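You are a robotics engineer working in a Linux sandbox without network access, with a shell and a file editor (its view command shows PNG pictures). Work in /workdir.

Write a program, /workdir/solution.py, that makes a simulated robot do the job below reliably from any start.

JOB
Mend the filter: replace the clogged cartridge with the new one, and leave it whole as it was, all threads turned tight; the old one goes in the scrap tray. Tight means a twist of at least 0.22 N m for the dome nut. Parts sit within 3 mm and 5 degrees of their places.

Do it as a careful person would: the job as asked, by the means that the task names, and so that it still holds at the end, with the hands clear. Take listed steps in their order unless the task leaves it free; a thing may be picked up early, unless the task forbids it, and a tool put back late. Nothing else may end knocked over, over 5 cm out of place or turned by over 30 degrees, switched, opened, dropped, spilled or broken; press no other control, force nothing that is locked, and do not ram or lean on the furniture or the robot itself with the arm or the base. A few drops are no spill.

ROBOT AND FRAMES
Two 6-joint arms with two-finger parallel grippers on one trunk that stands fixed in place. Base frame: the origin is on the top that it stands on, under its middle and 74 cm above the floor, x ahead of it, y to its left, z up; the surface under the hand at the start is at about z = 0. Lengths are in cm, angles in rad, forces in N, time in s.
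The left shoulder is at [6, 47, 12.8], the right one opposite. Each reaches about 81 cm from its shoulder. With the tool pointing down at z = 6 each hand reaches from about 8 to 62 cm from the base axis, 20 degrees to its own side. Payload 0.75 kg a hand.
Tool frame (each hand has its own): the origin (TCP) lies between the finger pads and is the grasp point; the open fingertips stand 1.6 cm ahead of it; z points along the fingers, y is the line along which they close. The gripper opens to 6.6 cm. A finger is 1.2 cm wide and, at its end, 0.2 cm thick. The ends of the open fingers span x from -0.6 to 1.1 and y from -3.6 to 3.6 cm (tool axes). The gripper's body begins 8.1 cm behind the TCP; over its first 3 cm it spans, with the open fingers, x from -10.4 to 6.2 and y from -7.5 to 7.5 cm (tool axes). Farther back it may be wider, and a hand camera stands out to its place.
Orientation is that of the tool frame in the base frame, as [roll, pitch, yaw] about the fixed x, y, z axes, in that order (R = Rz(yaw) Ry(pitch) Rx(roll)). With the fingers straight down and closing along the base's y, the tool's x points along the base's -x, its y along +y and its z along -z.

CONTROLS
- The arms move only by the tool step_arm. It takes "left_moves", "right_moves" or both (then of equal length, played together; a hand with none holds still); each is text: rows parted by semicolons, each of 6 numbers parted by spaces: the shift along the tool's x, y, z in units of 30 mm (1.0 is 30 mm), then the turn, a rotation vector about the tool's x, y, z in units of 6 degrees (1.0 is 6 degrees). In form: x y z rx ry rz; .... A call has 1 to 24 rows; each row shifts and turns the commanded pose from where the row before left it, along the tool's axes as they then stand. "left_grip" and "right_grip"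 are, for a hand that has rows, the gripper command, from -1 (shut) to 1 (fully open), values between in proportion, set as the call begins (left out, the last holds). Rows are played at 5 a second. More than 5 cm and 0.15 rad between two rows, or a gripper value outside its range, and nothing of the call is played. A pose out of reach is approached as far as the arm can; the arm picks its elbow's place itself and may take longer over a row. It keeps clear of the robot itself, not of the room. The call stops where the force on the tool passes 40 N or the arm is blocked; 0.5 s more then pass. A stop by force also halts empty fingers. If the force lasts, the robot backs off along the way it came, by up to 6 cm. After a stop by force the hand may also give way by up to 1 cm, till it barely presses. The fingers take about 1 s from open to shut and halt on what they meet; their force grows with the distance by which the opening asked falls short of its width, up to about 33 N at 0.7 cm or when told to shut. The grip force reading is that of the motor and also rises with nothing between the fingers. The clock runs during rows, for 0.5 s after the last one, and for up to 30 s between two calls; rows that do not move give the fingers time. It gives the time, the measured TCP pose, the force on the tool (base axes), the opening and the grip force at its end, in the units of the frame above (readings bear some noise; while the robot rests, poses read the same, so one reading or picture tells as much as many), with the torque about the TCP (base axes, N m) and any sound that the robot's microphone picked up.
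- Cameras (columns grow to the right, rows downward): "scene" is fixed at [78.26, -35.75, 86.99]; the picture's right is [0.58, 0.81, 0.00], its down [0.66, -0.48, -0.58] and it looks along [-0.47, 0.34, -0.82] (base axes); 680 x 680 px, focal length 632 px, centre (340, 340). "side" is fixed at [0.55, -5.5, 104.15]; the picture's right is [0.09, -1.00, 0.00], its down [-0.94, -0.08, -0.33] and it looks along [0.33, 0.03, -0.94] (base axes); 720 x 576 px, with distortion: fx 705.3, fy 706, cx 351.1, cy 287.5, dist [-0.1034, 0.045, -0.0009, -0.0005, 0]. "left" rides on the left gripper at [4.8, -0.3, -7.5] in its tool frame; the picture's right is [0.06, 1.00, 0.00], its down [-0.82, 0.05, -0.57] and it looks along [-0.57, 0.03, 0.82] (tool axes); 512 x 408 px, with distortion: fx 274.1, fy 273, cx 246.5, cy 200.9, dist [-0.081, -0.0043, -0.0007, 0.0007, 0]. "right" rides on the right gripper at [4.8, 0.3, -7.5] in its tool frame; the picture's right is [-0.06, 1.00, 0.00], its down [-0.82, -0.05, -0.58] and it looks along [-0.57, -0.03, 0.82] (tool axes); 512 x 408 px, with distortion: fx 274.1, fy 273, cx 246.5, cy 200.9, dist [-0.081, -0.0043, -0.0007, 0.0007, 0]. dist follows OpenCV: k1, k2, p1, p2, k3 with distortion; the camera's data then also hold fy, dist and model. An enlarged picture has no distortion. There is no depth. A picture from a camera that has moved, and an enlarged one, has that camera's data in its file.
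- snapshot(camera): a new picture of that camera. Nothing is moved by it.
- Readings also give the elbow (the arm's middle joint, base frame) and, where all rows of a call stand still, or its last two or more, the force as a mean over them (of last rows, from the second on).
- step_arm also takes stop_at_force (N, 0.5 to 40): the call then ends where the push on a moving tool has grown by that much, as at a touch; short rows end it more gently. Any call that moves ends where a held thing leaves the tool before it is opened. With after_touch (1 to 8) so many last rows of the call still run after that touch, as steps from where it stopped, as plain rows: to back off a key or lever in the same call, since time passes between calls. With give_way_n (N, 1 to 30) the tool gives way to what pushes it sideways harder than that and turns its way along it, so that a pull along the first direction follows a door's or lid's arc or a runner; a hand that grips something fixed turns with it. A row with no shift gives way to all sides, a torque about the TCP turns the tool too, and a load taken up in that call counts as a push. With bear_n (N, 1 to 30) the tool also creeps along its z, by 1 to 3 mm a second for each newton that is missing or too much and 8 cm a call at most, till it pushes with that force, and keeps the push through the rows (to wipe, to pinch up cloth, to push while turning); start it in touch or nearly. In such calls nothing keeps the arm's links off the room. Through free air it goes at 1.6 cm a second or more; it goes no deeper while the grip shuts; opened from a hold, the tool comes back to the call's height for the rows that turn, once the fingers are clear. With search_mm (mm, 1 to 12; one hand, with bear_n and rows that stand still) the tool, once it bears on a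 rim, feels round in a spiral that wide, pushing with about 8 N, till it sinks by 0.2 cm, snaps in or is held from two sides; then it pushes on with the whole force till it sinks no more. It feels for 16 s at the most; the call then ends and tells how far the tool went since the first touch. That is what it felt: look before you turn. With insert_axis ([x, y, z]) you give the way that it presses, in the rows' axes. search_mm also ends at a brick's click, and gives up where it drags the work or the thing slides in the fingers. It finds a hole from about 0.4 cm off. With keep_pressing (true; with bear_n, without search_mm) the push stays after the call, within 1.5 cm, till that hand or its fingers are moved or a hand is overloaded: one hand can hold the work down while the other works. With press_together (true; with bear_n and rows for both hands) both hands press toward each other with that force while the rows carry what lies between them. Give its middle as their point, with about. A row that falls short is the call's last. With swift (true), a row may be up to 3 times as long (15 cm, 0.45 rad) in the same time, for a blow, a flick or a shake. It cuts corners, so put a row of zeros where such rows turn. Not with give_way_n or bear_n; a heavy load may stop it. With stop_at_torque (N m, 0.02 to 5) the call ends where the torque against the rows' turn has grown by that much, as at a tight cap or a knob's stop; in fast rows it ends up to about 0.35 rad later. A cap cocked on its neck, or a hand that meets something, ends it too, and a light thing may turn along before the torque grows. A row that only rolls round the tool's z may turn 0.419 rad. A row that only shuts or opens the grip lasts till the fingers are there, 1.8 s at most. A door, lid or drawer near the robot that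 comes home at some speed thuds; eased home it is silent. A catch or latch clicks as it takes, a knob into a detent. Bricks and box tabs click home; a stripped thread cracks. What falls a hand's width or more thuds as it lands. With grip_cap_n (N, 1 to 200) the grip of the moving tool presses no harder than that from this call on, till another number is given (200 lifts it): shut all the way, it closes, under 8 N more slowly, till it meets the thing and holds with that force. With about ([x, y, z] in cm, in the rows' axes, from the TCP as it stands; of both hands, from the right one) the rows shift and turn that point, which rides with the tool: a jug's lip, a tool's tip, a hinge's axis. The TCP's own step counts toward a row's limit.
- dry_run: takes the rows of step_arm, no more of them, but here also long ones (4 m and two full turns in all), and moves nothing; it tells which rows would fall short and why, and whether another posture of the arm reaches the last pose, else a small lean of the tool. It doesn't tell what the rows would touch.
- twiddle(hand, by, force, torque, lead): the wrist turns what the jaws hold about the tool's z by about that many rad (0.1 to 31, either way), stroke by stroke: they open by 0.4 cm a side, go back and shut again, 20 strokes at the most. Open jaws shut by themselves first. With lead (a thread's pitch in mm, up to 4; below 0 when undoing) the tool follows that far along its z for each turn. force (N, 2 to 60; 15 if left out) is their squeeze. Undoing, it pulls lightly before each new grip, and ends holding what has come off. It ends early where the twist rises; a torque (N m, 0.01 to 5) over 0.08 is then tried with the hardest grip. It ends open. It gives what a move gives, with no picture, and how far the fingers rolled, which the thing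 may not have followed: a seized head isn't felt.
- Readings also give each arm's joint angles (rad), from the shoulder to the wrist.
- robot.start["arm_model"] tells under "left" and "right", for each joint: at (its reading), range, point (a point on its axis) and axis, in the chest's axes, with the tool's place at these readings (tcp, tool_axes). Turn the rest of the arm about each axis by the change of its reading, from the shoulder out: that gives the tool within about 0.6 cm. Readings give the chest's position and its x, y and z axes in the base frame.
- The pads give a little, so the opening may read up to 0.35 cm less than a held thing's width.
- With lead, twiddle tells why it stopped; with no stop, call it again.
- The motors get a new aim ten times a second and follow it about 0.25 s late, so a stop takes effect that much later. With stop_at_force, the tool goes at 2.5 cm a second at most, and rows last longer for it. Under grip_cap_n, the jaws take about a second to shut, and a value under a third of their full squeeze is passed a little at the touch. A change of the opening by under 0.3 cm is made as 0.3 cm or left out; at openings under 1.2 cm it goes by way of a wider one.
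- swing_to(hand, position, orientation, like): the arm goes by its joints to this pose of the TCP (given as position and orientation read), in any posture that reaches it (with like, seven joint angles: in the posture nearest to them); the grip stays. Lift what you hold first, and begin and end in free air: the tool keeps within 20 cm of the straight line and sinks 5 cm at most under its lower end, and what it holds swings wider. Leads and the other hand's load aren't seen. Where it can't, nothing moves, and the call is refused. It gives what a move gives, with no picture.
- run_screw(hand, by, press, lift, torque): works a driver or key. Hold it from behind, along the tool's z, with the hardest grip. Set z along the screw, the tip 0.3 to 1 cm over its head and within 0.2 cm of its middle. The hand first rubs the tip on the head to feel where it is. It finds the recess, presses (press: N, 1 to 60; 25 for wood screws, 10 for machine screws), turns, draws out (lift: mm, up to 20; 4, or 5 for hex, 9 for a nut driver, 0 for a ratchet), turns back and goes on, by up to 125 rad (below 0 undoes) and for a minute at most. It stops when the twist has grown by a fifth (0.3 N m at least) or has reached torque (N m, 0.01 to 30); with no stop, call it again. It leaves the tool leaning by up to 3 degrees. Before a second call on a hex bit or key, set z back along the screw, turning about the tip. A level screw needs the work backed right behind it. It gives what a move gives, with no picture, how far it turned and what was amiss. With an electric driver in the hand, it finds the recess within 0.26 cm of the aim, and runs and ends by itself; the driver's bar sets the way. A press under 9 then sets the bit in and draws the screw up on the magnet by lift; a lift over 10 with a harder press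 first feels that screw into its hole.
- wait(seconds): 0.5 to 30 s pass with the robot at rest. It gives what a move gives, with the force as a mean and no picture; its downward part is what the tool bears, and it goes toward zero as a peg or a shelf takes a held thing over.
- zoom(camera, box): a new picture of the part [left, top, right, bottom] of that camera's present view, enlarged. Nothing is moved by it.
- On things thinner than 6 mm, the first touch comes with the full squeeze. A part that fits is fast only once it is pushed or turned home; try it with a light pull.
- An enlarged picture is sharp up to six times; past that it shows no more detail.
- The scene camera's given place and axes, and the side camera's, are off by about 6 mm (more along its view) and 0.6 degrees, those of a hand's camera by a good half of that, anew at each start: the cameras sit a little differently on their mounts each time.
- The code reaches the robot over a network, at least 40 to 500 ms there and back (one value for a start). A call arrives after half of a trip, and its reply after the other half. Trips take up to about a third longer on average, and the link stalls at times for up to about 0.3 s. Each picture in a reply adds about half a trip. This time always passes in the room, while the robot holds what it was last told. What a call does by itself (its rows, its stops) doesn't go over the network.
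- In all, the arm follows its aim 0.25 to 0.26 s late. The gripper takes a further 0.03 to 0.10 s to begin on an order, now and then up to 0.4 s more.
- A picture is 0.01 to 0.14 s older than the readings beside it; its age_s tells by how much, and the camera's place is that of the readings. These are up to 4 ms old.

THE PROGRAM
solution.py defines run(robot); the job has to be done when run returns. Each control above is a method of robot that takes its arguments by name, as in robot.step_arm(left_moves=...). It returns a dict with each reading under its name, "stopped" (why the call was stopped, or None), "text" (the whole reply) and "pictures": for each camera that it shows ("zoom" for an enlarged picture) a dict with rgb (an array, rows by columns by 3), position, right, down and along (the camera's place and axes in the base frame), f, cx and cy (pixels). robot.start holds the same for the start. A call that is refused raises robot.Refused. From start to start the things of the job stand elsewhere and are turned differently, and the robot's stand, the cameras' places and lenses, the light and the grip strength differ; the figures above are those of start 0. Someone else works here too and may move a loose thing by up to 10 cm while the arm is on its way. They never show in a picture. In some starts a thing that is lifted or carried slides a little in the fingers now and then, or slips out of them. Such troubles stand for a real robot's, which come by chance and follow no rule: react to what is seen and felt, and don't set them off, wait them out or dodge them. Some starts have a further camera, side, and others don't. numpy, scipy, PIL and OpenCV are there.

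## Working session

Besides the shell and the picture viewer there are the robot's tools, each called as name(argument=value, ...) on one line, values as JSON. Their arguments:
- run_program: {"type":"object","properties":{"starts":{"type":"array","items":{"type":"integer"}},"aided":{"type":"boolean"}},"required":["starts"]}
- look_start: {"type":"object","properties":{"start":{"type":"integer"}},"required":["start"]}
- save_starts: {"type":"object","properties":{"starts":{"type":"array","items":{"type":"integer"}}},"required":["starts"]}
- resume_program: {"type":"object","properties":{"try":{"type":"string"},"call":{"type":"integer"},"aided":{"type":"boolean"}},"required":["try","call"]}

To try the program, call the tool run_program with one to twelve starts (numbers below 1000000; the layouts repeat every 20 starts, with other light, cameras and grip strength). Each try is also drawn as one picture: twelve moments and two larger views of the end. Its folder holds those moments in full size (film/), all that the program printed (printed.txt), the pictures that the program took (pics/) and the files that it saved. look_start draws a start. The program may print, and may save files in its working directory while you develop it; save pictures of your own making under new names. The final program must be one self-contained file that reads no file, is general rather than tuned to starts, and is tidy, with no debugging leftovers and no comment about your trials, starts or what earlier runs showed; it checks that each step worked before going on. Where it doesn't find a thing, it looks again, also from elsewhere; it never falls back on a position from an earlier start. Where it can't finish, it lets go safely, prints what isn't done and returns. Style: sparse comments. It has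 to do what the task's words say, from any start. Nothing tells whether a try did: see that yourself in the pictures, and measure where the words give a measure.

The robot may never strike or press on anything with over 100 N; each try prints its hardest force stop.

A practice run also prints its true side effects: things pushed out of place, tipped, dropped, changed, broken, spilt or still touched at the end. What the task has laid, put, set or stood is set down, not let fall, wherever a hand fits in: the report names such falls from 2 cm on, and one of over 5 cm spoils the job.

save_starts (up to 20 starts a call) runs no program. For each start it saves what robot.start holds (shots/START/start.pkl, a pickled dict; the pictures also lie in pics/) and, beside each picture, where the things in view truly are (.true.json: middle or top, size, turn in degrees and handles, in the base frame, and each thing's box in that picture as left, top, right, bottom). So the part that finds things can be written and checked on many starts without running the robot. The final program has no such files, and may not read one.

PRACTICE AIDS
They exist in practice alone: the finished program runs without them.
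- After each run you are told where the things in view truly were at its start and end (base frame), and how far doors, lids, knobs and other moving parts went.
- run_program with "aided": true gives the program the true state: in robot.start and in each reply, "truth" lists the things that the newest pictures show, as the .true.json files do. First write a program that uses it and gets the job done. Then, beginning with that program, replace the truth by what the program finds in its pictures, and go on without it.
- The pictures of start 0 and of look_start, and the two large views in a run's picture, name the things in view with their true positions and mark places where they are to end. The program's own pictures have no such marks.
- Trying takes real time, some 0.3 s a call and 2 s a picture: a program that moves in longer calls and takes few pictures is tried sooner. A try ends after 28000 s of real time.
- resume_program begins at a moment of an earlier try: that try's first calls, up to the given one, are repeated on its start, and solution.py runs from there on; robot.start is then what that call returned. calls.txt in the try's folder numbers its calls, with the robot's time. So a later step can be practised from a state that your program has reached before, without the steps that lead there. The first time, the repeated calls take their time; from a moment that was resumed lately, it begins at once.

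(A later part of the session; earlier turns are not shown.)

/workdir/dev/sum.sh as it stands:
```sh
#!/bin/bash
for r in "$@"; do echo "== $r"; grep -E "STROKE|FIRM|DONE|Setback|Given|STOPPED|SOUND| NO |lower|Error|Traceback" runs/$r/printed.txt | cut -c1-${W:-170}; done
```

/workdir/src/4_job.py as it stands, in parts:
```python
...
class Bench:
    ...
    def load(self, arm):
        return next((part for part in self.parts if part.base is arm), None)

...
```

```bash
cd /workdir; W=150 dev/sum.sh 021_start41 | grep -v STROKE | head -50; for s in 43 45 47 52 54; do W=130 dev/sum.sh 021_start$s | grep -v "STROKE True\|DONE\|lower.*fits 2 \|lower dome (.*fits 4 " | head -24; done
```

```text
== 021_start41
DONE park dome nut local [15.09 -9.94  0.  ] true rel [-16.6  -8.3  -7.2]
DONE park dome local [  8.98 -17.9   -0.  ] true rel [-22.6 -16.2  -2.6]
DONE park pressure disc local [ 57.17 -29.72   0.01] true rel [ 25.5 -27.6  -7.4]
DONE scrap clogged cartridge local [ 31.16 -21.16   0.41] true rel [ -0.6 -19.3  -3.6]
   lower new cartridge (16.6, 15.8, 14.700000000000001) fits 2 [ 0.06 -0.04 14.68] [ 3.  -6.9  3.7]
   lower new cartridge (5.8, 5.5, 4.55) fits 2 [ 0.06 -0.12  4.77] [ 2.8 -5.   4.7]
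DONE fit new cartridge local [0.01 0.05 4.77] true rel [0.1 0.  0.8]
  t453 v58 f53 right pressure disc NO 0.00/0 jump [ 0.  0. -0.] at [ 57.2  -29.64   0.62] tilt 0.0 true [60.2, -35.5, 0.6] 0 -127.0 
  t453 v58 f54 right pressure disc NO 0.00/0 jump [ 0.  0. -0.] at [ 57.2  -29.64   0.62] tilt 0.0 true [60.2, -35.5, 0.6] 0 -127.0 
Setback: the pressure disc is not where it was thought to be.
  t463 v60 f55 side pressure disc NO 0.36/55 jump [-0.  0.  0.] at [69.75 14.5   0.6 ] tilt 0.0 true [60.2, -35.5, 0.6] 0 -127.0 
   lower pressure disc (16.6, 15.8, 14.700000000000001) fits 2 [ 0.05  0.04 15.24] [ 0.5 -1.  -1.3]
   lower pressure disc (13.8, 13.5, 12.55) fits 2 [ 0.06 -0.05 12.82] [ 4.9  9.3 19. ]
DONE fit pressure disc local [ 0.08 -0.05 12.78] true rel [ 0.  -0.1  5.4]
  t652 v81 f76 right filter head NO 0.66/180 jump [ 0.  0. -0.] at [31.79 -1.88  7.94] tilt 0.1 true [31.5, -1.8, 8.0] 0 -94.0 
  t658 v82 f78 left dome NO 0.86/30 jump [-0. -0.  0.] at [31.26 -2.33 21.22] tilt 4.0 true [30.9, -2.3, 21.3] 4 -93.0 [-4.79 -0.06  7.58]
   lower dome (15, 14, 12.9) fits 4 [-0.06  0.25 12.92] [1.3 3.8 1.8]
   lower dome (6.5, 4.8, 3.6) fits 16 [0.99 1.02 4.45] [-0.2 -0.3  6.3]
  t786 v97 f97 left filter head NO 0.65/286 jump [-0. -0. -0.] at [31.78 -1.88  7.94] tilt 0.1 true [31.5, -1.8, 8.0] 0 -94.0 
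  t864 v104 f104 right filter head NO 0.72/186 jump [-0. -0. -0.] at [31.77 -1.87  7.94] tilt 0.1 true [31.5, -1.8, 8.0] 0 -94.0 
  t869 v105 f106 left dome NO 0.91/30 jump [ 0. -0. -0.] at [31.3  -2.24 20.85] tilt 4.6 true [30.9, -2.2, 20.9] 5 -83.0 [-4.1   0.07  8.24]
   lower dome (15, 14, 12.9) fits 4 [-0.04  0.11 13.05] [0.5 1.5 0.6]
  t969 v116 f120 right filter head NO 0.70/144 jump [-0.  0. -0.] at [31.76 -1.87  7.94] tilt 0.1 true [31.5, -1.8, 8.0] 0 -94.0 
Setback: the dome does not go down the rod.
  t1090 v130 f139 left dome NO 0.89/31 jump [-0.  0.  0.] at [31.03 -2.54 21.06] tilt 4.2 true [30.8, -2.5, 21.1] 5 -82.0 [-5.15 -0.06  7.57]
   lower dome (15, 14, 12.9) fits 4 [-0.15  0.11 12.76] [1.  6.1 2.3]
  t1164 v138 f149 right filter head NO 0.73/170 jump [ 0.  0. -0.] at [31.75 -1.88  7.93] tilt 0.2 true [31.5, -1.8, 8.0] 0 -94.0 
Setback: the dome does not go down the rod.
  t1302 v152 f168 right filter head NO 0.55/207 jump [ 0.  0. -0.] at [31.76 -1.87  7.93] tilt 0.2 true [31.6, -1.7, 8.0] 0 -94.0 
  t1302 v152 f169 right filter head NO 0.55/206 jump [ 0.  0. -0.] at [31.76 -1.87  7.93] tilt 0.2 true [31.6, -1.7, 8.0] 0 -94.0 
Setback: the filter head is not where it was thought to be.
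  t1312 v154 f170 side filter head NO 0.73/305 jump [ 0. -0. -0.] at [31.75 -1.5   7.95] tilt 0.0 true [31.6, -1.7, 8.0] 0 -94.0 
  t1312 v155 f171 side filter head NO 0.23/91 jump [ 0. -0.  0.] at [48.75 32.    7.95] tilt 0.0 true [31.6, -1.7, 8.0] 0 -94.0 
  t1312 v156 f172 side filter head NO 0.24/106 jump [-0.  0.  0.] at [67.   38.5   7.95] tilt 0.0 true [31.6, -1.7, 8.0] 0 -94.0 
  t1312 v158 f173 scene filter head NO 0.74/342 jump [ 0.  0. -0.] at [32.75 -2.    7.95] tilt 0.0 true [31.6, -1.7, 8.0] 0 -94.0 
  t1312 v159 f174 scene filter head NO 0.30/127 jump [ 0.  0. -0.] at [49.75 15.5   7.95] tilt 0.0 true [31.6, -1.7, 8.0] 0 -94.0 
  t1312 v160 f175 scene filter head NO 0.22/63 jump [-0. -0. -0.] at [ 32.75 -27.75   7.95] tilt 0.0 true [31.6, -1.7, 8.0] 0 -94.0 
  t1325 v162 f176 left filter head NO 0.21/69 jump [-0.  0.  0.] at [69.25 50.75  7.95] tilt 0.0 true [31.6, -1.7, 8.0] 0 -94.0 
  t1325 v163 f177 left filter head NO 0.31/123 jump [-0. -0.  0.] at [49.75 16.25  7.95] tilt 0.0 true [31.6, -1.7, 8.0] 0 -94.0 
  t1325 v164 f178 left filter head NO 0.30/120 jump [ 0. -0.  0.] at [49.75 13.    7.95] tilt 0.0 true [31.6, -1.7, 8.0] 0 -94.0 
  t1333 v166 f179 left filter head NO 0.68/273 jump [ 0. -0.  0.] at [31.75 -1.5   7.95] tilt 0.0 true [31.6, -1.7, 8.0] 0 -94.0 
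  t1333 v167 f180 left filter head NO 0.31/127 jump [-0.  0.  0.] at [51.   20.75  7.95] tilt 0.0 true [31.6, -1.7, 8.0] 0 -94.0 
  t1333 v168 f181 left filter head NO 0.32/126 jump [ 0. -0.  0.] at [50.5  13.75  7.95] tilt 0.0 true [31.6, -1.7, 8.0] 0 -94.0 
  t1353 v171 f183 right filter head NO 0.55/207 jump [ 0. -0. -0.] at [31.8  -1.91  7.95] tilt 0.0 true [31.6, -1.7, 8.0] 0 -94.0 
  t1353 v171 f184 right filter head NO 0.55/206 jump [ 0. -0. -0.] at [31.8  -1.91  7.95] tilt 0.0 true [31.6, -1.7, 8.0] 0 -94.0 
Setback: the filter head is not where it was thought to be.
  t1362 v173 f185 side filter head NO 0.73/302 jump [0. 0. 0.] at [31.75 -1.5   7.95] tilt 0.0 true [31.6, -1.7, 8.0] 0 -94.0 
  t1362 v174 f186 side filter head NO 0.23/91 jump [-0.  0.  0.] at [48.75 32.    7.95] tilt 0.0 true [31.6, -1.7, 8.0] 0 -94.0 
  t1362 v175 f187 side filter head NO 0.25/108 jump [ 0. -0.  0.] at [67.   38.5   7.95] tilt 0.0 true [31.6, -1.7, 8.0] 0 -94.0 
== 021_start43
  t563 v76 f73 left dome NO 0.76/19 jump [-0. -0.  0.] at [34.68  0.14 20.19] tilt 1.3 true [34.5, 0.1, 20.3] 1 18.0 [-4.04  0.18 
  t673 v92 f92 right dome nut NO 0.54/78 jump [ 0. -0. -0.] at [34.75  0.04 16.02] tilt 0.1 true [34.6, 0.0, 16.0] 0 -1.0 [-0.    
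  STOPPED stopped in row 15 (left hand): the torque grew by the amount asked; the commanded pose is now the measured one | t: 804.
  STROKE False 8 to 2.82 count 14.66 before ([14.8, 16.3], 154.0) M 0.01 op 3.33
  FIRM 0.42 0.43 by 0.005 lag 0.042 3.29
== 021_start45
  t22 v2 f1 left filter head NO 0.37/183 jump [ 0. -0. -0.] at [36.25 17.5   7.95] tilt 0.0 true [22.0, 1.5, 8.0] 0 -110.0 
  t22 v3 f2 left filter head NO 0.47/74 jump [ 0. -0.  0.] at [52.75 53.    7.95] tilt 0.0 true [22.0, 1.5, 8.0] 0 -110.0 
  t22 v4 f3 left filter head NO 0.32/102 jump [-0. -0.  0.] at [56.25 -6.25  7.95] tilt 0.0 true [22.0, 1.5, 8.0] 0 -110.0 
  t472 v78 f74 right filter head NO 0.65/149 jump [-0.  0. -0.] at [22.32  1.69  7.95] tilt 0.1 true [22.0, 1.5, 8.0] 0 -110.0 
  t477 v79 f76 left dome NO 0.92/22 jump [ 0.  0. -0.] at [22.18  1.81 20.26] tilt 1.2 true [21.8, 1.5, 20.3] 1 -111.0 [-4.06  0.0
  t486 v81 f78 right filter head NO 0.64/137 jump [-0. -0.  0.] at [22.31  1.69  7.95] tilt 0.1 true [22.0, 1.5, 8.0] 0 -110.0 
  t486 v82 f80 left dome NO 1.00/25 jump [-0. -0. -0.] at [22.16  1.4  20.63] tilt 0.8 true [21.8, 1.2, 20.7] 1 -111.0 [-4.15  0.0
  t495 v84 f82 right filter head NO 0.69/176 jump [-0. -0.  0.] at [22.31  1.68  7.95] tilt 0.1 true [22.0, 1.5, 8.0] 0 -110.0 
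  t495 v85 f84 left dome NO 0.96/23 jump [-0. -0. -0.] at [21.93  1.41 20.65] tilt 2.4 true [21.6, 1.3, 20.7] 1 -111.0 [-4.44  0.1
   lower dome (15, 14, 12.9) fits 12 [-0.04 -0.11 13.2 ] [1.5 6.  2.2]
  STOPPED stopped in row 12 (left hand): the torque grew by the amount asked; the commanded pose is now the measured one | t: 697.
  STROKE False 8 to 1.14 count 14.68 before ([14.8, 16.3], -130.0) M 0.14 op 3.25
  FIRM 0.42 0.48 by 0.275 lag 0.066 3.28
== 021_start47
  t513 v76 f73 right dome NO 1.00/25 jump [-0.  0. -0.] at [38.2   5.83 20.18] tilt 1.4 true [37.8, 5.6, 20.2] 1 -67.0 [-4.18 -0.1
   lower dome (6.5, 4.8, 3.6) fits 8 [ 0.09 -0.02  4.04] [ 2.1 -1.3 -2.2]
  t630 v95 f96 right dome nut NO 0.56/83 jump [0. 0. 0.] at [38.23  6.13 16.  ] tilt 0.3 true [37.9, 5.9, 16.0] 0 89.0 [ 0.06  0.0
  STOPPED stopped in row 14 (left hand): the torque grew by the amount asked; the commanded pose is now the measured one | t: 747.
  STROKE False 8 to 2.00 count 14.67 before ([14.8, 16.3], -103.0) M 0.01 op 2.88
  t752 v104 f105 left filter head NO 0.23/79 jump [0. 0. 0.] at [38.23  6.21  7.9 ] tilt 0.3 true [37.4, 3.8, 8.2] 2 -56.0 
  FIRM 0.42 0.28 by 0.507 lag 0.021 3.18
  FIRM 0.39 0.22 by 0.507 lag 0.029 3.21
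  STOPPED stopped in row 2 (left hand): the torque grew by the amount asked; the commanded pose is now the measured one | t: 826.5
  STROKE False 8 to -2.75 count 14.67 before ([14.7, 16.2], 64.0) M 0.13 op 3.3
  FIRM 0.39 0.40 by 0.225 lag 0.063 3.18
== 021_start52
  t437 v68 f64 left pressure disc NO 0.70/89 jump [ 0.  0. -0.] at [38.52  2.49 13.44] tilt 0.1 true [38.5, 2.6, 13.4] 0 -100.0 [-
  t471 v76 f73 left dome NO 0.78/21 jump [ 0. -0.  0.] at [38.37  2.46 19.69] tilt 1.6 true [38.3, 2.8, 19.8] 0 -176.0 [-4.25  0.3
  t478 v79 f77 left dome NO 1.00/24 jump [-0.  0.  0.] at [38.57  2.3  20.2 ] tilt 1.5 true [38.4, 2.6, 20.3] 2 -177.0 [-4.34  0.3
  t489 v82 f81 left dome NO 0.92/23 jump [0. 0. 0.] at [38.42  2.33 20.61] tilt 0.3 true [38.2, 2.7, 20.7] 1 -176.0 [-4.38  0.36  
  t501 v85 f85 left dome NO 0.83/20 jump [0. 0. 0.] at [38.56  2.51 20.23] tilt 0.2 true [38.4, 2.8, 20.3] 2 -177.0 [-4.38  0.35  
  t508 v88 f89 left dome NO 0.68/17 jump [ 0. -0. -0.] at [38.5   2.31 20.26] tilt 0.8 true [38.3, 2.6, 20.4] 2 -177.0 [-4.41  0.3
  t519 v91 f93 left dome NO 0.68/17 jump [ 0.  0. -0.] at [38.38  2.47 20.49] tilt 0.2 true [38.2, 2.7, 20.6] 2 -177.0 [-4.42  0.3
  t531 v94 f97 left dome NO 0.88/22 jump [-0.  0. -0.] at [38.67  2.48 20.17] tilt 1.2 true [38.5, 2.8, 20.2] 2 -177.0 [-4.5   0.4
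Setback: the dome does not go down the rod.
  t553 v97 f100 right filter head NO 0.73/136 jump [-0. -0.  0.] at [38.49  2.47  7.94] tilt 0.0 true [38.4, 2.6, 8.0] 0 -100.0 
  t557 v98 f102 left dome NO 0.75/24 jump [ 0. -0.  0.] at [38.44  2.64 19.62] tilt 1.7 true [38.3, 3.0, 19.7] 2 -177.0 [-4.58  0.
  t568 v100 f104 right filter head NO 0.73/163 jump [ 0. -0. -0.] at [38.49  2.47  7.94] tilt 0.0 true [38.4, 2.6, 8.0] 0 -100.0 
  t568 v101 f106 left dome NO 0.85/23 jump [-0.  0. -0.] at [38.43  2.51 20.75] tilt 0.3 true [38.3, 2.9, 20.8] 3 -177.0 [-4.59  0
  t578 v104 f110 left dome NO 0.77/20 jump [ 0.  0. -0.] at [38.37  2.47 20.38] tilt 0.3 true [38.3, 2.8, 20.5] 2 -177.0 [-4.63  0
  t587 v107 f114 left dome NO 0.75/18 jump [ 0. -0.  0.] at [38.58  2.36 20.04] tilt 1.1 true [38.4, 2.6, 20.1] 2 -178.0 [-4.67  0
  t597 v110 f118 left dome NO 1.00/26 jump [ 0. -0.  0.] at [38.6   2.42 20.62] tilt 0.2 true [38.5, 2.7, 20.7] 2 -178.0 [-4.7   0
  t612 v113 f122 left dome NO 0.97/29 jump [0. 0. 0.] at [38.4   2.38 21.03] tilt 0.2 true [38.3, 2.6, 21.1] 2 -177.0 [-4.73  0.43
  t627 v116 f126 left dome NO 0.75/18 jump [ 0. -0.  0.] at [38.41  2.51 20.1 ] tilt 0.6 true [38.3, 2.8, 20.2] 2 -177.0 [-4.76  0
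Setback: the dome does not go down the rod.
  t654 v119 f129 right filter head NO 0.74/165 jump [-0.  0. -0.] at [38.48  2.47  7.94] tilt 0.0 true [38.4, 2.6, 8.0] 0 -100.0 
  t658 v120 f131 left dome NO 0.80/20 jump [-0.  0.  0.] at [38.56  2.42 19.96] tilt 1.3 true [38.5, 2.7, 20.1] 2 -177.0 [-4.79  0
  t668 v123 f135 left dome NO 0.85/22 jump [ 0. -0. -0.] at [38.42  2.37 20.59] tilt 0.1 true [38.3, 2.6, 20.7] 2 -178.0 [-4.8   0
  t678 v126 f139 left dome NO 0.79/19 jump [ 0. -0. -0.] at [38.43  2.42 20.39] tilt 0.3 true [38.4, 2.7, 20.5] 2 -177.0 [-4.81  0
== 021_start54
  t22 v2 f1 left filter head NO 0.41/201 jump [-0.  0.  0.] at [34.    6.25  7.95] tilt 0.0 true [20.9, 2.8, 8.0] 0 -87.0 
  t22 v3 f2 left filter head NO 0.40/195 jump [0. 0. 0.] at [34.75  2.5   7.95] tilt 0.0 true [20.9, 2.8, 8.0] 0 -87.0 
  t22 v4 f3 left filter head NO 0.39/195 jump [-0.  0.  0.] at [33.75  9.25  7.95] tilt 0.0 true [20.9, 2.8, 8.0] 0 -87.0 
  t22 v6 f5 left new cartridge NO 0.65/137 jump [-0.  0.  0.] at [14.75 15.    4.  ] tilt 0.0 true [17.8, 17.6, 4.0] 0 -104.0 
  t22 v7 f6 left new cartridge NO 0.41/108 jump [-0.  0. -0.] at [54.75 37.75  4.  ] tilt 0.0 true [17.8, 17.6, 4.0] 0 -104.0 
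  t22 v8 f7 left new cartridge NO 0.27/71 jump [-0.  0.  0.] at [61.75 25.    4.  ] tilt 0.0 true [17.8, 17.6, 4.0] 0 -104.0 
  t492 v82 f79 left dome NO 0.82/18 jump [ 0. -0. -0.] at [20.56  2.76 20.29] tilt 1.3 true [21.0, 2.6, 20.5] 1 -87.0 [-4.28  0.17
  t502 v85 f83 left dome NO 1.00/20 jump [-0. -0.  0.] at [20.42  2.78 20.58] tilt 2.4 true [20.7, 2.7, 20.8] 2 -87.0 [-4.6   0.29
  t515 v88 f87 left dome NO 1.00/22 jump [-0.  0. -0.] at [20.24  2.78 20.55] tilt 0.8 true [20.6, 2.7, 20.7] 2 -87.0 [-4.72  0.21
   lower dome (15, 14, 12.9) fits 12 [-0.09 -0.09 13.06] [1.  4.6 0.5]
  STOPPED stopped in row 11 (left hand): the torque grew by the amount asked; the commanded pose is now the measured one | t: 729.
  STROKE False 8 to 0.93 count 14.69 before ([14.8, 16.3], -132.0) M 0.09 op 3.28
  FIRM 0.42 0.44 by 0.250 lag 0.069 3.19
```

```bash
cd /workdir; sed -n '/STEP fit pressure disc/,$p' runs/021_start41/printed.txt | cut -c1-175 | head -100
```

```text
STEP fit pressure disc t 432.9 call 205
CHECKPOINT fit_disc call 205 t 432.9
  t450 v57 f52 right pressure disc ok 1.00/97 jump [-0.02  0.07  0.13] at [ 57.2  -29.64   0.62] tilt 0.0 true [57.0, -29.4, 0.6] 0 -130.0 
  settle right [ 56.6  -29.63  12.77] calls 0 err [ 0.01  0.08 -0.1 ] deg [-0.3 -0.2 -0.1] F [ 0. -1. -1.]
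  settle right [ 56.6  -29.63   5.77] calls 1 err [0.09 0.15 0.14] deg [-0.  -0.3 -0.3] F [-1. -1. -0.]
  t453 v58 f53 right pressure disc NO 0.00/0 jump [ 0.  0. -0.] at [ 57.2  -29.64   0.62] tilt 0.0 true [60.2, -35.5, 0.6] 0 -127.0 
  t453 v58 f54 right pressure disc NO 0.00/0 jump [ 0.  0. -0.] at [ 57.2  -29.64   0.62] tilt 0.0 true [60.2, -35.5, 0.6] 0 -127.0 
Setback: the pressure disc is not where it was thought to be.
  t463 v60 f55 side pressure disc NO 0.36/55 jump [-0.  0.  0.] at [69.75 14.5   0.6 ] tilt 0.0 true [60.2, -35.5, 0.6] 0 -127.0 
  t463 v61 f56 side pressure disc ok 0.99/149 jump [-0.21  0.41  0.56] at [ 60.41 -35.55   0.6 ] tilt 0.0 true [60.2, -35.5, 0.6] 0 -127.0 
  t473 v63 f57 right pressure disc ok 1.00/97 jump [-0.03 -0.13  0.17] at [ 60.38 -35.67   0.6 ] tilt 0.0 true [60.2, -35.5, 0.6] 0 -127.0 
  settle right [ 59.78 -35.58  12.75] calls 0 err [ 0.13  0.37 -0.05] deg [-0.1 -0.2 -0. ] F [ 0. -1. -0.]
  settle right [ 59.78 -35.58   5.75] calls 1 err [0.19 0.28 0.2 ] deg [-0.2  0.  -0.2] F [7. 2. 2.]
  t477 v64 f58 right pressure disc ok 1.00/128 jump [-0.01 -0.04 -0.  ] at [ 60.37 -35.7    0.6 ] tilt 0.0 true [60.2, -35.5, 0.6] 0 -127.0 
  settle right [ 59.77 -35.62   5.75] calls 2 err [ 0.    0.11 -0.17] deg [-0.2 -0.2 -0.1] F [ 8.  2. -0.]
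  settle right [ 59.77 -35.62   1.75] calls 1 err [0.05 0.03 0.13] deg [-0.2 -0.2 -0.3] F [4. 1. 0.]
  t484 v65 f59 right pressure disc ok 1.00/141 jump [ 0.01 -0.01 -0.01] at [ 60.37 -35.71   0.6 ] tilt 0.0 true [60.2, -35.5, 0.6] 0 -127.0 
  settle right [ 59.77 -35.62   1.75] calls 1 err [0.02 0.03 0.12] deg [-0.2 -0.2 -0.3] F [-2. -0.  0.]
  t492 v66 f60 right pressure disc ok 1.00/112 jump [ 0.24 -0.01  0.04] at [ 60.33 -35.77   2.01] tilt 0.5 true [60.1, -35.6, 2.0] 1 -123.0 [-0.07 -0.    2.  ]
  t503 v67 f61 right filter head ok 0.98/323 jump [ 0.02  0.02 -0.04] at [31.81 -1.88  7.94] tilt 0.1 true [31.5, -1.8, 8.0] 0 -94.0 
  t506 v68 f62 right pressure disc ok 0.95/103 jump [-0.01 -0.   -0.01] at [31.65 -2.02 18.7 ] tilt 0.7 true [31.4, -2.0, 18.7] 1 -72.0 [-0.08 -0.    2.  ]
  t506 v69 f63 right filter head ok 0.95/106 jump [-0.04  0.02 -0.01] at [31.81 -1.88  7.94] tilt 0.1 true [31.5, -1.8, 8.0] 0 -94.0 
  settle right [31.14 -2.44 18.39] calls 6 err [-0.03  0.03 -0.07] deg [-0.1 -0.1 -0.1] F [-1. -1. -4.]
   lower pressure disc (16.6, 15.8, 14.700000000000001) fits 2 [ 0.05  0.04 15.24] [ 0.5 -1.  -1.3]
  t522 v70 f64 right pressure disc ok 1.00/87 jump [-0. -0. -0.] at [31.75 -1.76 15.12] tilt 0.5 true [31.5, -1.7, 15.1] 0 -72.0 [-0.08 -0.    2.  ]
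  t522 v71 f65 right filter head ok 0.97/89 jump [-0.01 -0.02 -0.02] at [31.81 -1.89  7.94] tilt 0.1 true [31.5, -1.8, 8.0] 0 -94.0 
  settle right [31.15 -2.44 15.6 ] calls 10 err [ 0.09 -0.05 -0.69] deg [-0.1 -0.7  0.3] F [ 6. 10.  6.]
   lower pressure disc (13.8, 13.5, 12.55) fits 2 [ 0.06 -0.05 12.82] [ 4.9  9.3 19. ]
  t547 v72 f66 right filter head ok 0.84/208 jump [ 0.01 -0.02 -0.02] at [31.81 -1.89  7.94] tilt 0.1 true [31.5, -1.8, 8.0] 0 -94.0 
  t547 v73 f67 right pressure disc ok 1.00/115 jump [-0.05 -0.09  0.04] at [31.75 -1.97 13.42] tilt 0.1 true [31.5, -1.9, 13.4] 0 -72.0 [ 0.09 -0.05 12.84]
  t553 v74 f68 left filter head ok 0.87/352 jump [ 0.08 -0.01 -0.05] at [31.8  -1.89  7.94] tilt 0.1 true [31.5, -1.8, 8.0] 0 -94.0 
  t553 v74 f69 left pressure disc ok 0.82/96 jump [-0.01  0.02 -0.06] at [31.73 -1.96 13.36] tilt 0.2 true [31.5, -1.9, 13.4] 0 -72.0 [ 0.08 -0.05 12.78]
DONE fit pressure disc local [ 0.08 -0.05 12.78] true rel [ 0.  -0.1  5.4]
STEP fit dome t 552.7 call 269
CHECKPOINT fit_dome call 269 t 552.7
  t565 v75 f70 right dome ok 1.00/332 jump [-0.02 -0.04 -0.03] at [  9.04 -18.     5.34] tilt 0.0 true [8.9, -18.0, 5.4] 0 -70.0 
  settle right [  8.78 -18.55  20.39] calls 10 err [-0.19 -0.43 -1.05] deg [ 0.1  2.3 -1.3] F [-2.  4.  1.]
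  settle right [  8.78 -18.55  13.39] calls 2 err [ 0.33  0.15 -0.58] deg [-0.1  3.1 -0.4] F [0. 5. 2.]
  t585 v76 f71 right dome ok 1.00/332 jump [ 0.02  0.   -0.05] at [  9.04 -18.     5.34] tilt 0.0 true [8.9, -18.0, 5.4] 0 -70.0 
  settle right [  8.78 -18.55  13.39] calls 10 err [ 0.38  0.18 -0.83] deg [-0.4  2.9 -0.5] F [ 1. -2.  0.]
  settle right [  8.78 -18.55   9.39] calls 10 err [ 0.4   0.5  -0.12] deg [ 0.3  4.2 -0.3] F [-1.  1.  0.]
  t618 v77 f72 right dome ok 0.96/284 jump [ 0.03  0.01 -0.05] at [  9.05 -18.     5.34] tilt 0.0 true [8.9, -18.0, 5.4] 0 -70.0 
  settle right [  8.78 -18.54   9.38] calls 10 err [ 0.45  0.57 -0.38] deg [-0.   3.9 -0.5] F [-1.  4. -3.]
  t639 v78 f73 right dome ok 0.98/233 jump [ 0.16 -0.02  0.07] at [  9.03 -18.52   7.29] tilt 0.6 true [8.9, -18.5, 7.3] 1 -69.0 [-4.8  -0.06  7.57]
  t647 v79 f74 right filter head ok 0.88/312 jump [-0.04 -0.   -0.05] at [31.79 -1.88  7.94] tilt 0.1 true [31.5, -1.8, 8.0] 0 -94.0 
  t652 v80 f75 right dome ok 0.97/226 jump [-0. -0.  0.] at [31.11 -2.32 21.26] tilt 4.1 true [30.9, -2.3, 21.4] 4 -93.0 [-4.79 -0.06  7.58]
  t652 v81 f76 right filter head NO 0.66/180 jump [ 0.  0. -0.] at [31.79 -1.88  7.94] tilt 0.1 true [31.5, -1.8, 8.0] 0 -94.0 
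  t658 v82 f77 left filter head ok 0.93/353 jump [ 0.08 -0.03 -0.  ] at [31.78 -1.88  7.94] tilt 0.1 true [31.5, -1.8, 8.0] 0 -94.0 
  t658 v82 f78 left dome NO 0.86/30 jump [-0. -0.  0.] at [31.26 -2.33 21.22] tilt 4.0 true [30.9, -2.3, 21.3] 4 -93.0 [-4.79 -0.06  7.58]
  settle right [31.78 -1.88 23.95] calls 10 err [-0.29 -0.29 -0.17] deg [ 1.3  2.  -0.5] F [-0.  2. -1.]
   lower dome (15, 14, 12.9) fits 4 [-0.06  0.25 12.92] [1.3 3.8 1.8]
  t681 v83 f79 right dome ok 0.94/201 jump [-0. -0.  0.] at [31.83 -1.57 12.38] tilt 2.7 true [31.6, -1.5, 12.5] 3 -93.0 [-4.77 -0.05  7.58]
  t681 v84 f80 right filter head ok 0.92/190 jump [-0.03  0.09 -0.02] at [31.78 -1.88  7.94] tilt 0.1 true [31.5, -1.8, 8.0] 0 -94.0 
  t681 v85 f81 left filter head ok 0.77/264 jump [ 0.    0.   -0.02] at [31.77 -1.88  7.94] tilt 0.1 true [31.5, -1.8, 8.0] 0 -94.0 
  t681 v85 f82 left dome ok 0.95/69 jump [-0.    0.01  0.04] at [31.84 -1.69 12.41] tilt 2.4 true [31.6, -1.5, 12.5] 2 -93.0 [-4.82  0.03  7.55]
  settle right [31.78 -1.88 15.45] calls 10 err [ 0.    0.19 -0.2 ] deg [ 1.2  1.8 -0.6] F [ 1. -2. -3.]
  t706 v86 f83 right dome ok 0.97/203 jump [-0.13 -0.1   0.11] at [31.5  -2.07 11.3 ] tilt 1.6 true [31.2, -2.0, 11.4] 2 -90.0 [-5.41 -0.01  7.03]
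  t706 v87 f84 right filter head ok 0.83/161 jump [-0.02 -0.06 -0.  ] at [31.77 -1.88  7.94] tilt 0.1 true [31.5, -1.8, 8.0] 0 -94.0 
  t706 v88 f85 left filter head ok 0.75/254 jump [ 0.   -0.01 -0.01] at [31.77 -1.88  7.94] tilt 0.1 true [31.5, -1.8, 8.0] 0 -94.0 
  t706 v88 f86 left dome ok 0.80/55 jump [0.01 0.   0.01] at [31.49 -2.01 11.34] tilt 2.2 true [31.2, -1.9, 11.5] 2 -90.0 [-5.45 -0.05  6.99]
  settle right [31.95 -1.67 15.35] calls 10 err [ 0.08  0.24 -0.23] deg [ 1.   2.  -0.6] F [ 1. -3. -3.]
  t732 v89 f87 right dome ok 0.94/195 jump [-0.1  -0.08  0.18] at [31.53 -2.13 11.3 ] tilt 2.1 true [31.3, -2.0, 11.4] 2 -92.0 [-6.03  0.03  6.33]
  t732 v90 f88 right filter head ok 0.81/161 jump [ 0.01 -0.    0.  ] at [31.77 -1.88  7.94] tilt 0.1 true [31.5, -1.8, 8.0] 0 -94.0 
  t732 v91 f89 left filter head ok 0.76/254 jump [ 0.   -0.01 -0.  ] at [31.77 -1.88  7.94] tilt 0.1 true [31.5, -1.8, 8.0] 0 -94.0 
  t732 v91 f90 left dome ok 0.89/56 jump [-0.01  0.01  0.03] at [31.55 -2.16 11.35] tilt 2.3 true [31.3, -2.0, 11.5] 2 -92.0 [-6.03  0.13  6.32]
  settle right [32.21 -1.62 15.21] calls 10 err [ 0.08  0.26 -0.19] deg [ 1.   2.1 -0.2] F [-1. -1. -4.]
  t758 v92 f91 right dome ok 0.93/188 jump [-0.02 -0.02  0.08] at [31.58 -2.08 11.38] tilt 1.0 true [31.4, -1.9, 11.5] 1 -93.0 [-6.4   0.12  5.89]
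  t758 v93 f92 right filter head ok 0.91/200 jump [ 0.02 -0.02 -0.01] at [31.77 -1.88  7.94] tilt 0.1 true [31.5, -1.8, 8.0] 0 -94.0 
  t758 v94 f93 left filter head ok 0.74/246 jump [ 0.  0. -0.] at [31.77 -1.88  7.94] tilt 0.1 true [31.5, -1.8, 8.0] 0 -94.0 
  t758 v94 f94 left dome ok 0.86/62 jump [-0.03 -0.02 -0.01] at [31.65 -1.97 11.41] tilt 1.0 true [31.4, -1.9, 11.5] 1 -93.0 [-6.21  0.11  6.08]
  settle right [32.36 -1.37 15.15] calls 10 err [ 0.04  0.19 -0.21] deg [ 0.7  1.9 -0.2] F [-1. -4. -3.]
   lower dome (6.5, 4.8, 3.6) fits 16 [0.99 1.02 4.45] [-0.2 -0.3  6.3]
  t786 v95 f95 right filter head ok 0.88/229 jump [0.04 0.04 0.01] at [31.78 -1.88  7.94] tilt 0.1 true [31.5, -1.8, 8.0] 0 -94.0 
  t786 v96 f96 right dome ok 0.94/248 jump [-0.    0.22  0.74] at [31.77 -1.71 10.05] tilt 0.6 true [31.5, -1.5, 10.2] 1 -90.0 [-0.12 -0.01  4.72]
  t786 v97 f97 left filter head NO 0.65/286 jump [-0. -0. -0.] at [31.78 -1.88  7.94] tilt 0.1 true [31.5, -1.8, 8.0] 0 -94.0 
  t797 v98 f98 right filter head ok 0.95/261 jump [-0.02  0.08 -0.01] at [31.78 -1.88  7.94] tilt 0.1 true [31.5, -1.8, 8.0] 0 -94.0 
  settle right [31.32 -2.16 25.1 ] calls 3 err [-0.32 -0.43 -0.17] deg [ 0.9  2.3 -0.6] F [ 0.  2. -0.]
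  settle right [31.32 -2.16 18.1 ] calls 1 err [0.06 0.09 0.09] deg [0.8 2.6 0.1] F [3. 8. 3.]
  t805 v99 f99 right filter head ok 0.91/198 jump [0.02 0.05 0.01] at [31.78 -1.87  7.94] tilt 0.1 true [31.5, -1.8, 8.0] 0 -94.0 
  settle right [31.32 -2.15 18.1 ] calls 2 err [-0.15 -0.07 -0.09] deg [ 1.   2.1 -0.3] F [-2. -6. -4.]
  settle right [31.32 -2.15 14.1 ] calls 10 err [-0.13  0.36 -0.12] deg [ 1.4  1.8 -0.5] F [2. 4. 1.]
  t826 v100 f100 right filter head ok 0.90/178 jump [-0.01 -0.01 -0.01] at [31.78 -1.87  7.94] tilt 0.1 true [31.5, -1.8, 8.0] 0 -94.0 
  settle right [31.32 -2.15 14.1 ] calls 10 err [-0.11  0.33 -0.13] deg [ 1.5  1.8 -0.5] F [-0. -2. -1.]
  t853 v101 f101 right dome ok 0.96/210 jump [-0.11 -0.15  0.07] at [30.77 -2.29 21.91] tilt 0.6 true [30.6, -2.1, 22.0] 2 -82.0 [-4.23  0.14  8.17]
  t858 v102 f102 right filter head ok 0.86/319 jump [-0.03  0.01 -0.04] at [31.77 -1.87  7.94] tilt 0.1 true [31.5, -1.8, 8.0] 0 -94.0 
  t864 v103 f103 right dome ok 0.96/223 jump [-0.01 -0.02 -0.  ] at [31.15 -2.26 20.86] tilt 4.6 true [30.9, -2.2, 20.9] 5 -83.0 [-4.1   0.07  8.24]
  t864 v104 f104 right filter head NO 0.72/186 jump [-0. -0. -0.] at [31.77 -1.87  7.94] tilt 0.1 true [31.5, -1.8, 8.0] 0 -94.0 
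  t869 v105 f105 left filter head ok 0.83/328 jump [ 0.06 -0.   -0.02] at [31.77 -1.87  7.94] tilt 0.1 true [31.5, -1.8, 8.0] 0 -94.0 
  t869 v105 f106 left dome NO 0.91/30 jump [ 0. -0. -0.] at [31.3  -2.24 20.85] tilt 4.6 true [30.9, -2.2, 20.9] 5 -83.0 [-4.1   0.07  8.24]
  settle right [31.53 -2.05 24.19] calls 10 err [-0.16 -0.47 -0.29] deg [ 1.   1.9 -0.4] F [ 3.  3. -1.]
   lower dome (15, 14, 12.9) fits 4 [-0.04  0.11 13.05] [0.5 1.5 0.6]
  t892 v106 f107 right dome ok 0.91/216 jump [-0.01 -0.01  0.  ] at [31.91 -1.72 12.35] tilt 3.1 true [31.6, -1.6, 12.4] 3 -84.0 [-4.02  0.07  8.28]
  t892 v107 f108 right filter head ok 0.91/193 jump [-0.    0.08  0.01] at [31.77 -1.87  7.94] tilt 0.1 true [31.5, -1.8, 8.0] 0 -94.0 
  t892 v108 f109 left filter head ok 0.82/286 jump [ 0.02  0.01 -0.02] at [31.76 -1.87  7.94] tilt 0.1 true [31.5, -1.8, 8.0] 0 -94.0 
  t892 v108 f110 left dome ok 0.96/69 jump [ 0.   -0.    0.03] at [31.88 -1.78 12.36] tilt 3.1 true [31.6, -1.6, 12.4] 3 -84.0 [-4.05  0.04  8.27]
  settle right [31.55 -2.06 15.69] calls 10 err [-0.06  0.12 -0.32] deg [ 1.2  1.9 -0.3] F [ 1. -2. -2.]
  t918 v109 f111 right dome ok 0.96/215 jump [0.   0.01 0.01] at [31.53 -1.87 11.24] tilt 1.9 true [31.2, -1.8, 11.3] 1 -84.0 [-4.05  0.04  8.26]
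  t918 v110 f112 right filter head ok 0.75/152 jump [-0.09 -0.03  0.  ] at [31.76 -1.87  7.94] tilt 0.1 true [31.5, -1.8, 8.0] 0 -94.0 
  t918 v111 f113 left filter head ok 0.77/277 jump [ 0.01 -0.01 -0.01] at [31.76 -1.87  7.94] tilt 0.1 true [31.5, -1.8, 8.0] 0 -94.0 
  t918 v111 f114 left dome ok 0.85/57 jump [ 0.22 -0.14  0.15] at [31.54 -1.86 11.43] tilt 3.8 true [31.2, -1.8, 11.4] 1 -83.0 [-4.14 -0.23  8.01]
```

```bash
cd /workdir; cat dev/mv.py; python3 - <<'E'
import pickle,numpy as np
np.set_printoptions(precision=0,suppress=True,linewidth=220)
d=pickle.load(open('runs/021_start41/data.pkl','rb'))
for m in d['moves']:
    if m['arm']=='right' and 485<m['t']<590: print('%.1f'%m['t'],m['rows'],'q',(m['q']*100).round(),'sent-q',(m['sent']-m['q'])*1e3,'trim',m['trim']*1e3,'err',m['err']*100,'F',m['F'])
E
```

```text
import sys,pickle,numpy as np
d=pickle.load(open(f'/workdir/runs/{sys.argv[1]}/data.pkl','rb')); a,b=float(sys.argv[2]),float(sys.argv[3]); last={}
f=lambda v,w=4:''.join(('%'+str(w)+'d')%round(x) for x in v)
for m in d['moves']:
    p=last.get(m['arm'],m); last[m['arm']]=m
    if a<=m['t']<=b: print('%5.1f %s %2d'%(m['t'],m['arm'][0],m['rows']),'dq',f(np.clip((m['q']-p['q'])[:5]*1e3,-99,99)),'| s-q',f((m['sent']-m['q'])*1e3),'| g-q',f((m['goal']-m['q'])[:5]*1e3),'| mm %5.1f %5.1f %5.1f'%tuple(m['err']*10),'| F',f(m['F']),'Mz %5.2f op %.2f'%(m['M'][2],m['op']))
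486.5 3 q [  29.   52.  162.  -36.   55. -248.] sent-q [ -4. -21.   5.  -2. -11.   9.] trim [-2. -2.  6. -1. -4.  3.] err [ 2.  3. 12.] F [-2. -0.  0.]
488.5 1 q [  28.   52.  162.  -36.   55. -248.] sent-q [ -2. -21.   5.  -4. -15.   5.] trim [-2. -2.  6. -1. -4.  3.] err [-3.  3.  8.] F [-4. -1. -0.]
490.8 7 q [  29.   50.  161.  -34.   60. -251.] sent-q [ -4. -30.  -1.   2. -12.  -1.] trim [-2. -2.  5. -1. -4.  3.] err [-22.  -7. -55.] F [ 3.  2. -4.]
491.9 1 q [  28.   50.  161.  -34.   59. -251.] sent-q [ -2. -30.   1.   2. -10.  -1.] trim [-2. -2.  5. -1. -4.  3.] err [-19.  -4. -52.] F [ 2.  1. -2.]
495.8 11 q [  29.   34.  129.  -22.  105. -269.] sent-q [ -4. -33.   3.   0. -11.   5.] trim [-1. -1.  2. -0. -1.  1.] err [ -4.   3. -56.] F [-5. -1. -5.]
502.6 25 q [ 124.   -2.  176.  -28.   97. -254.] sent-q [  4. -22.  -3.  -5.  -8.  14.] trim [-0. -0.  0. -0. -0.  0.] err [  8. -16. -12.] F [ 0.  0. -2.]
505.9 7 q [ 115.   22.  146.  -22.  102. -266.] sent-q [  3. -22.  -3.  -9. -11.  12.] trim [-0. -0.  0. -0. -0.  0.] err [  1. -16. -23.] F [-1. -3. -4.]
509.6 5 q [ 115.   23.  150.  -22.   96. -266.] sent-q [  2. -24.   9.  -9. -12.  13.] trim [-0. -0.  0. -0. -0.  0.] err [ 6.  7. 18.] F [2. 4. 2.]
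511.1 3 q [ 115.   22.  151.  -23.   95. -265.] sent-q [  4. -25.   2.  -9.  -5.  10.] trim [ 2. -2.  8. -5. -7.  6.] err [  6.  -6. -19.] F [2. 4. 0.]
512.6 3 q [ 115.   22.  151.  -23.   95. -265.] sent-q [  5. -26.   1. -11.  -7.  11.] trim [ 3. -4.  7. -7. -7.  7.] err [  2.  -7. -18.] F [ 2.  2. -1.]
514.1 3 q [ 115.   22.  151.  -23.   95. -264.] sent-q [  4. -25.  -0. -10.  -3.   9.] trim [  5.  -5.   6. -10.  -8.  10.] err [ -2.   7. -13.] F [ 2.  5. -0.]
515.6 3 q [ 115.   22.  151.  -23.   96. -264.] sent-q [  3. -26.  -1. -10. -14.   9.] trim [  4.  -6.   5. -10.  -5.   9.] err [ -9. -17. -23.] F [-2. -3. -5.]
517.1 3 q [ 115.   22.  151.  -24.   95. -264.] sent-q [  3. -27.  -2.  -8. -10.   9.] trim [  4.  -7.   4. -10. -10.   9.] err [-2.  2. -7.] F [-1. -1. -4.]
520.3 11 q [ 115.   23.  155.  -25.   90. -262.] sent-q [  3. -22.   4.  -5. -13.   7.] trim [ 3. -6.  3. -9. -9.  8.] err [ 6.  1. 53.] F [ 0. -1. -1.]
522.0 4 q [ 115.   24.  156.  -25.   88. -262.] sent-q [  2. -23.   7.  -6. -14.   8.] trim [ 3. -6.  3. -9. -9.  8.] err [ 7. 13. 56.] F [0. 2. 2.]
525.3 3 q [ 115.   23.  156.  -24.   88. -263.] sent-q [  4. -20.  14. -11. -20.  17.] trim [ 3. -6.  3. -9. -8.  8.] err [ 8. 15. 78.] F [1. 3. 5.]
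526.8 3 q [ 115.   23.  158.  -25.   86. -261.] sent-q [  2. -12.  13.  -2. -12.   7.] trim [  3.  -3.  13.  -9. -16.  13.] err [ 7. 13. 77.] F [1. 4. 8.]
528.3 3 q [ 115.   23.  158.  -25.   86. -262.] sent-q [ 2. -6. 14. -1. -7. 10.] trim [  2.   3.  16.  -5. -14.  10.] err [ 8. 13. 77.] F [ 0.  5. 12.]
529.8 3 q [ 114.   23.  158.  -24.   86. -262.] sent-q [ 4.  2. 16. -5. -2. 15.] trim [  2.   9.  19.  -3. -12.   9.] err [ 8. 12. 77.] F [ 1.  2. 10.]
531.3 3 q [ 115.   23.  158.  -25.   86. -262.] sent-q [ 3.  9. 17. -3.  1. 16.] trim [ 3. 15. 21. -5. -8. 13.] err [ 8. 12. 76.] F [-2. -3. 12.]
532.8 3 q [ 115.   23.  158.  -25.   86. -262.] sent-q [ 4. 13. 20.  1.  3. 14.] trim [ 3. 22. 23. -4. -5. 14.] err [ 8. 13. 76.] F [-1. -2. 16.]
534.3 3 q [ 115.   23.  158.  -25.   86. -262.] sent-q [ 2. 16. 23.  6.  5. 10.] trim [ 3. 25. 26. -1. -2. 12.] err [ 9. 13. 75.] F [-2. -4. 14.]
535.9 3 q [ 115.   23.  158.  -25.   86. -262.] sent-q [ 2. 16. 28.  7.  5. 11.] trim [ 2. 25. 28.  3.  0. 10.] err [ 6. 11. 75.] F [ 2.  5. 21.]
537.4 3 q [ 115.   23.  158.  -25.   86. -263.] sent-q [ 2. 16. 28.  8.  8. 19.] trim [ 2. 25. 31.  5.  2. 10.] err [ 5. 10. 76.] F [-0. -2. 15.]
538.9 3 q [ 114.   25.  158.  -24.   86. -262.] sent-q [ 6. -6. 25.  4.  7. 12.] trim [ 1. 25. 33.  7.  4. 15.] err [ 10.  -5. -68.] F [ 6. 10.  6.]
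541.4 8 q [ 114.   25.  161.  -26.   83. -261.] sent-q [ 4. 10. 28.  8.  3. 15.] trim [ 1. 23. 31.  6.  4. 14.] err [ 8. -7. 27.] F [ 5.  9. 19.]
543.5 1 q [ 114.   24.  161.  -26.   83. -261.] sent-q [ 4. 12. 29. 10.  1. 17.] trim [ 1. 23. 31.  6.  4. 14.] err [ 7. -9. 29.] F [-1. -2. -2.]
546.0 8 q [ 115.   20.  164.  -26.   84. -261.] sent-q [ -1.  21. -84.  29.  93. -17.] trim [ 1. 19. 25.  5.  3. 11.] err [ -50. -103. -255.] F [-1. -6. -4.]
547.3 1 q [ 115.   20.  164.  -26.   84. -261.] sent-q [ -1.  21. -84.  29.  91. -17.] trim [ 1. 19. 25.  5.  3. 11.] err [ -50. -103. -252.] F [-3. -6. -3.]
559.3 4 q [ 115.   18.  157.  -24.   93. -264.] sent-q [  -3.   31. -101.   23.   99.  -15.] trim [ 1. 15. 20.  4.  3.  9.] err [ -56.  -88. -214.] F [ 0. -2. -3.]
563.4 16 q [ 171.  -57.  234.  -36.   93. -244.] sent-q [ -34.   39. -107.   80.   91.  -72.] trim [0. 1. 1. 0. 0. 0.] err [   5. -112. -240.] F [ 2. -2.  0.]
564.8 3 q [ 171.  -58.  234.  -37.   92. -244.] sent-q [ -37.   30. -113.   81.   86.  -75.] trim [0. 1. 1. 0. 0. 0.] err [   3.  -89. -168.] F [-1.  3. -1.]
567.4 3 q [ 171.  -58.  234.  -38.   91. -244.] sent-q [ -38.   36. -111.   88.   87.  -84.] trim [0. 1. 1. 0. 0. 0.] err [   9.  -84. -143.] F [0. 3. 2.]
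568.9 3 q [ 170.  -56.  231.  -34.   94. -248.] sent-q [ -39.   36. -119.   81.   89.  -70.] trim [-11.  22. -35.  27.  27. -27.] err [ -11.  -56. -118.] F [-2.  1. -1.]
570.3 3 q [ 170.  -56.  230.  -34.   94. -248.] sent-q [ -38.   36. -117.   76.   89.  -66.] trim [-12.  25. -40.  30.  30. -30.] err [ -10.  -54. -119.] F [-1.  2. -3.]
571.8 3 q [ 170.  -56.  230.  -34.   94. -248.] sent-q [ -39.   34. -117.   80.   89.  -73.] trim [-12.  25. -40.  30.  30. -30.] err [ -11.  -52. -116.] F [-0.  1. -2.]
573.5 3 q [ 171.  -56.  230.  -34.   95. -247.] sent-q [ -43.   34. -117.   83.   84.  -77.] trim [-12.  25. -40.  30.  30. -30.] err [ -13.  -58. -118.] F [-2.  0. -3.]
575.0 3 q [ 170.  -56.  230.  -34.   94. -247.] sent-q [ -39.   34. -115.   83.   88.  -79.] trim [-12.  25. -40.  30.  30. -30.] err [  -8.  -51. -115.] F [ 0.  2. -1.]
576.5 3 q [ 170.  -56.  230.  -34.   94. -248.] sent-q [ -39.   34. -115.   78.   89.  -73.] trim [-12.  25. -40.  30.  30. -30.] err [ -17.  -45. -117.] F [-1. -0. -4.]
578.0 3 q [ 170.  -56.  230.  -34.   94. -248.] sent-q [ -36.   32. -113.   76.   88.  -66.] trim [-12.  25. -40.  30.  30. -30.] err [ -11.  -49. -122.] F [ 0.  1. -4.]
579.5 3 q [ 170.  -56.  230.  -34.   94. -248.] sent-q [ -39.   32. -113.   83.   88.  -75.] trim [-12.  25. -40.  30.  30. -30.] err [ -11.  -44. -116.] F [ 0.  1. -2.]
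581.1 3 q [ 170.  -56.  230.  -34.   94. -248.] sent-q [ -41.   34. -113.   80.   89.  -72.] trim [-12.  25. -40.  30.  30. -30.] err [ -19.  -43. -105.] F [-2.  4.  1.]
583.6 8 q [ 168.  -46.  247.  -43.   68. -235.] sent-q [-20.   2. -90. 106. 104. -95.] trim [ -7.  15. -24.  18.  18. -18.] err [ 22.  23. -85.] F [-3.  8.  1.]
585.1 3 q [ 169.  -47.  247.  -44.   68. -234.] sent-q [ -22.    1.  -90.  113.   99. -102.] trim [-11.  14. -39.  29.  29. -29.] err [ 33.  16. -57.] F [0. 5. 2.]
587.6 3 q [ 169.  -47.  248.  -44.   67. -234.] sent-q [ -23.    4.  -91.  114.  104. -105.] trim [-11.  14. -38.  29.  29. -29.] err [ 27.  24. -52.] F [-2.  2.  3.]
589.2 3 q [ 168.  -46.  248.  -44.   68. -234.] sent-q [-19.  -0. -93. 112. 104. -99.] trim [-12.  19. -39.  30.  30. -30.] err [ 34.  17. -75.] F [-1.  2. -2.]
```

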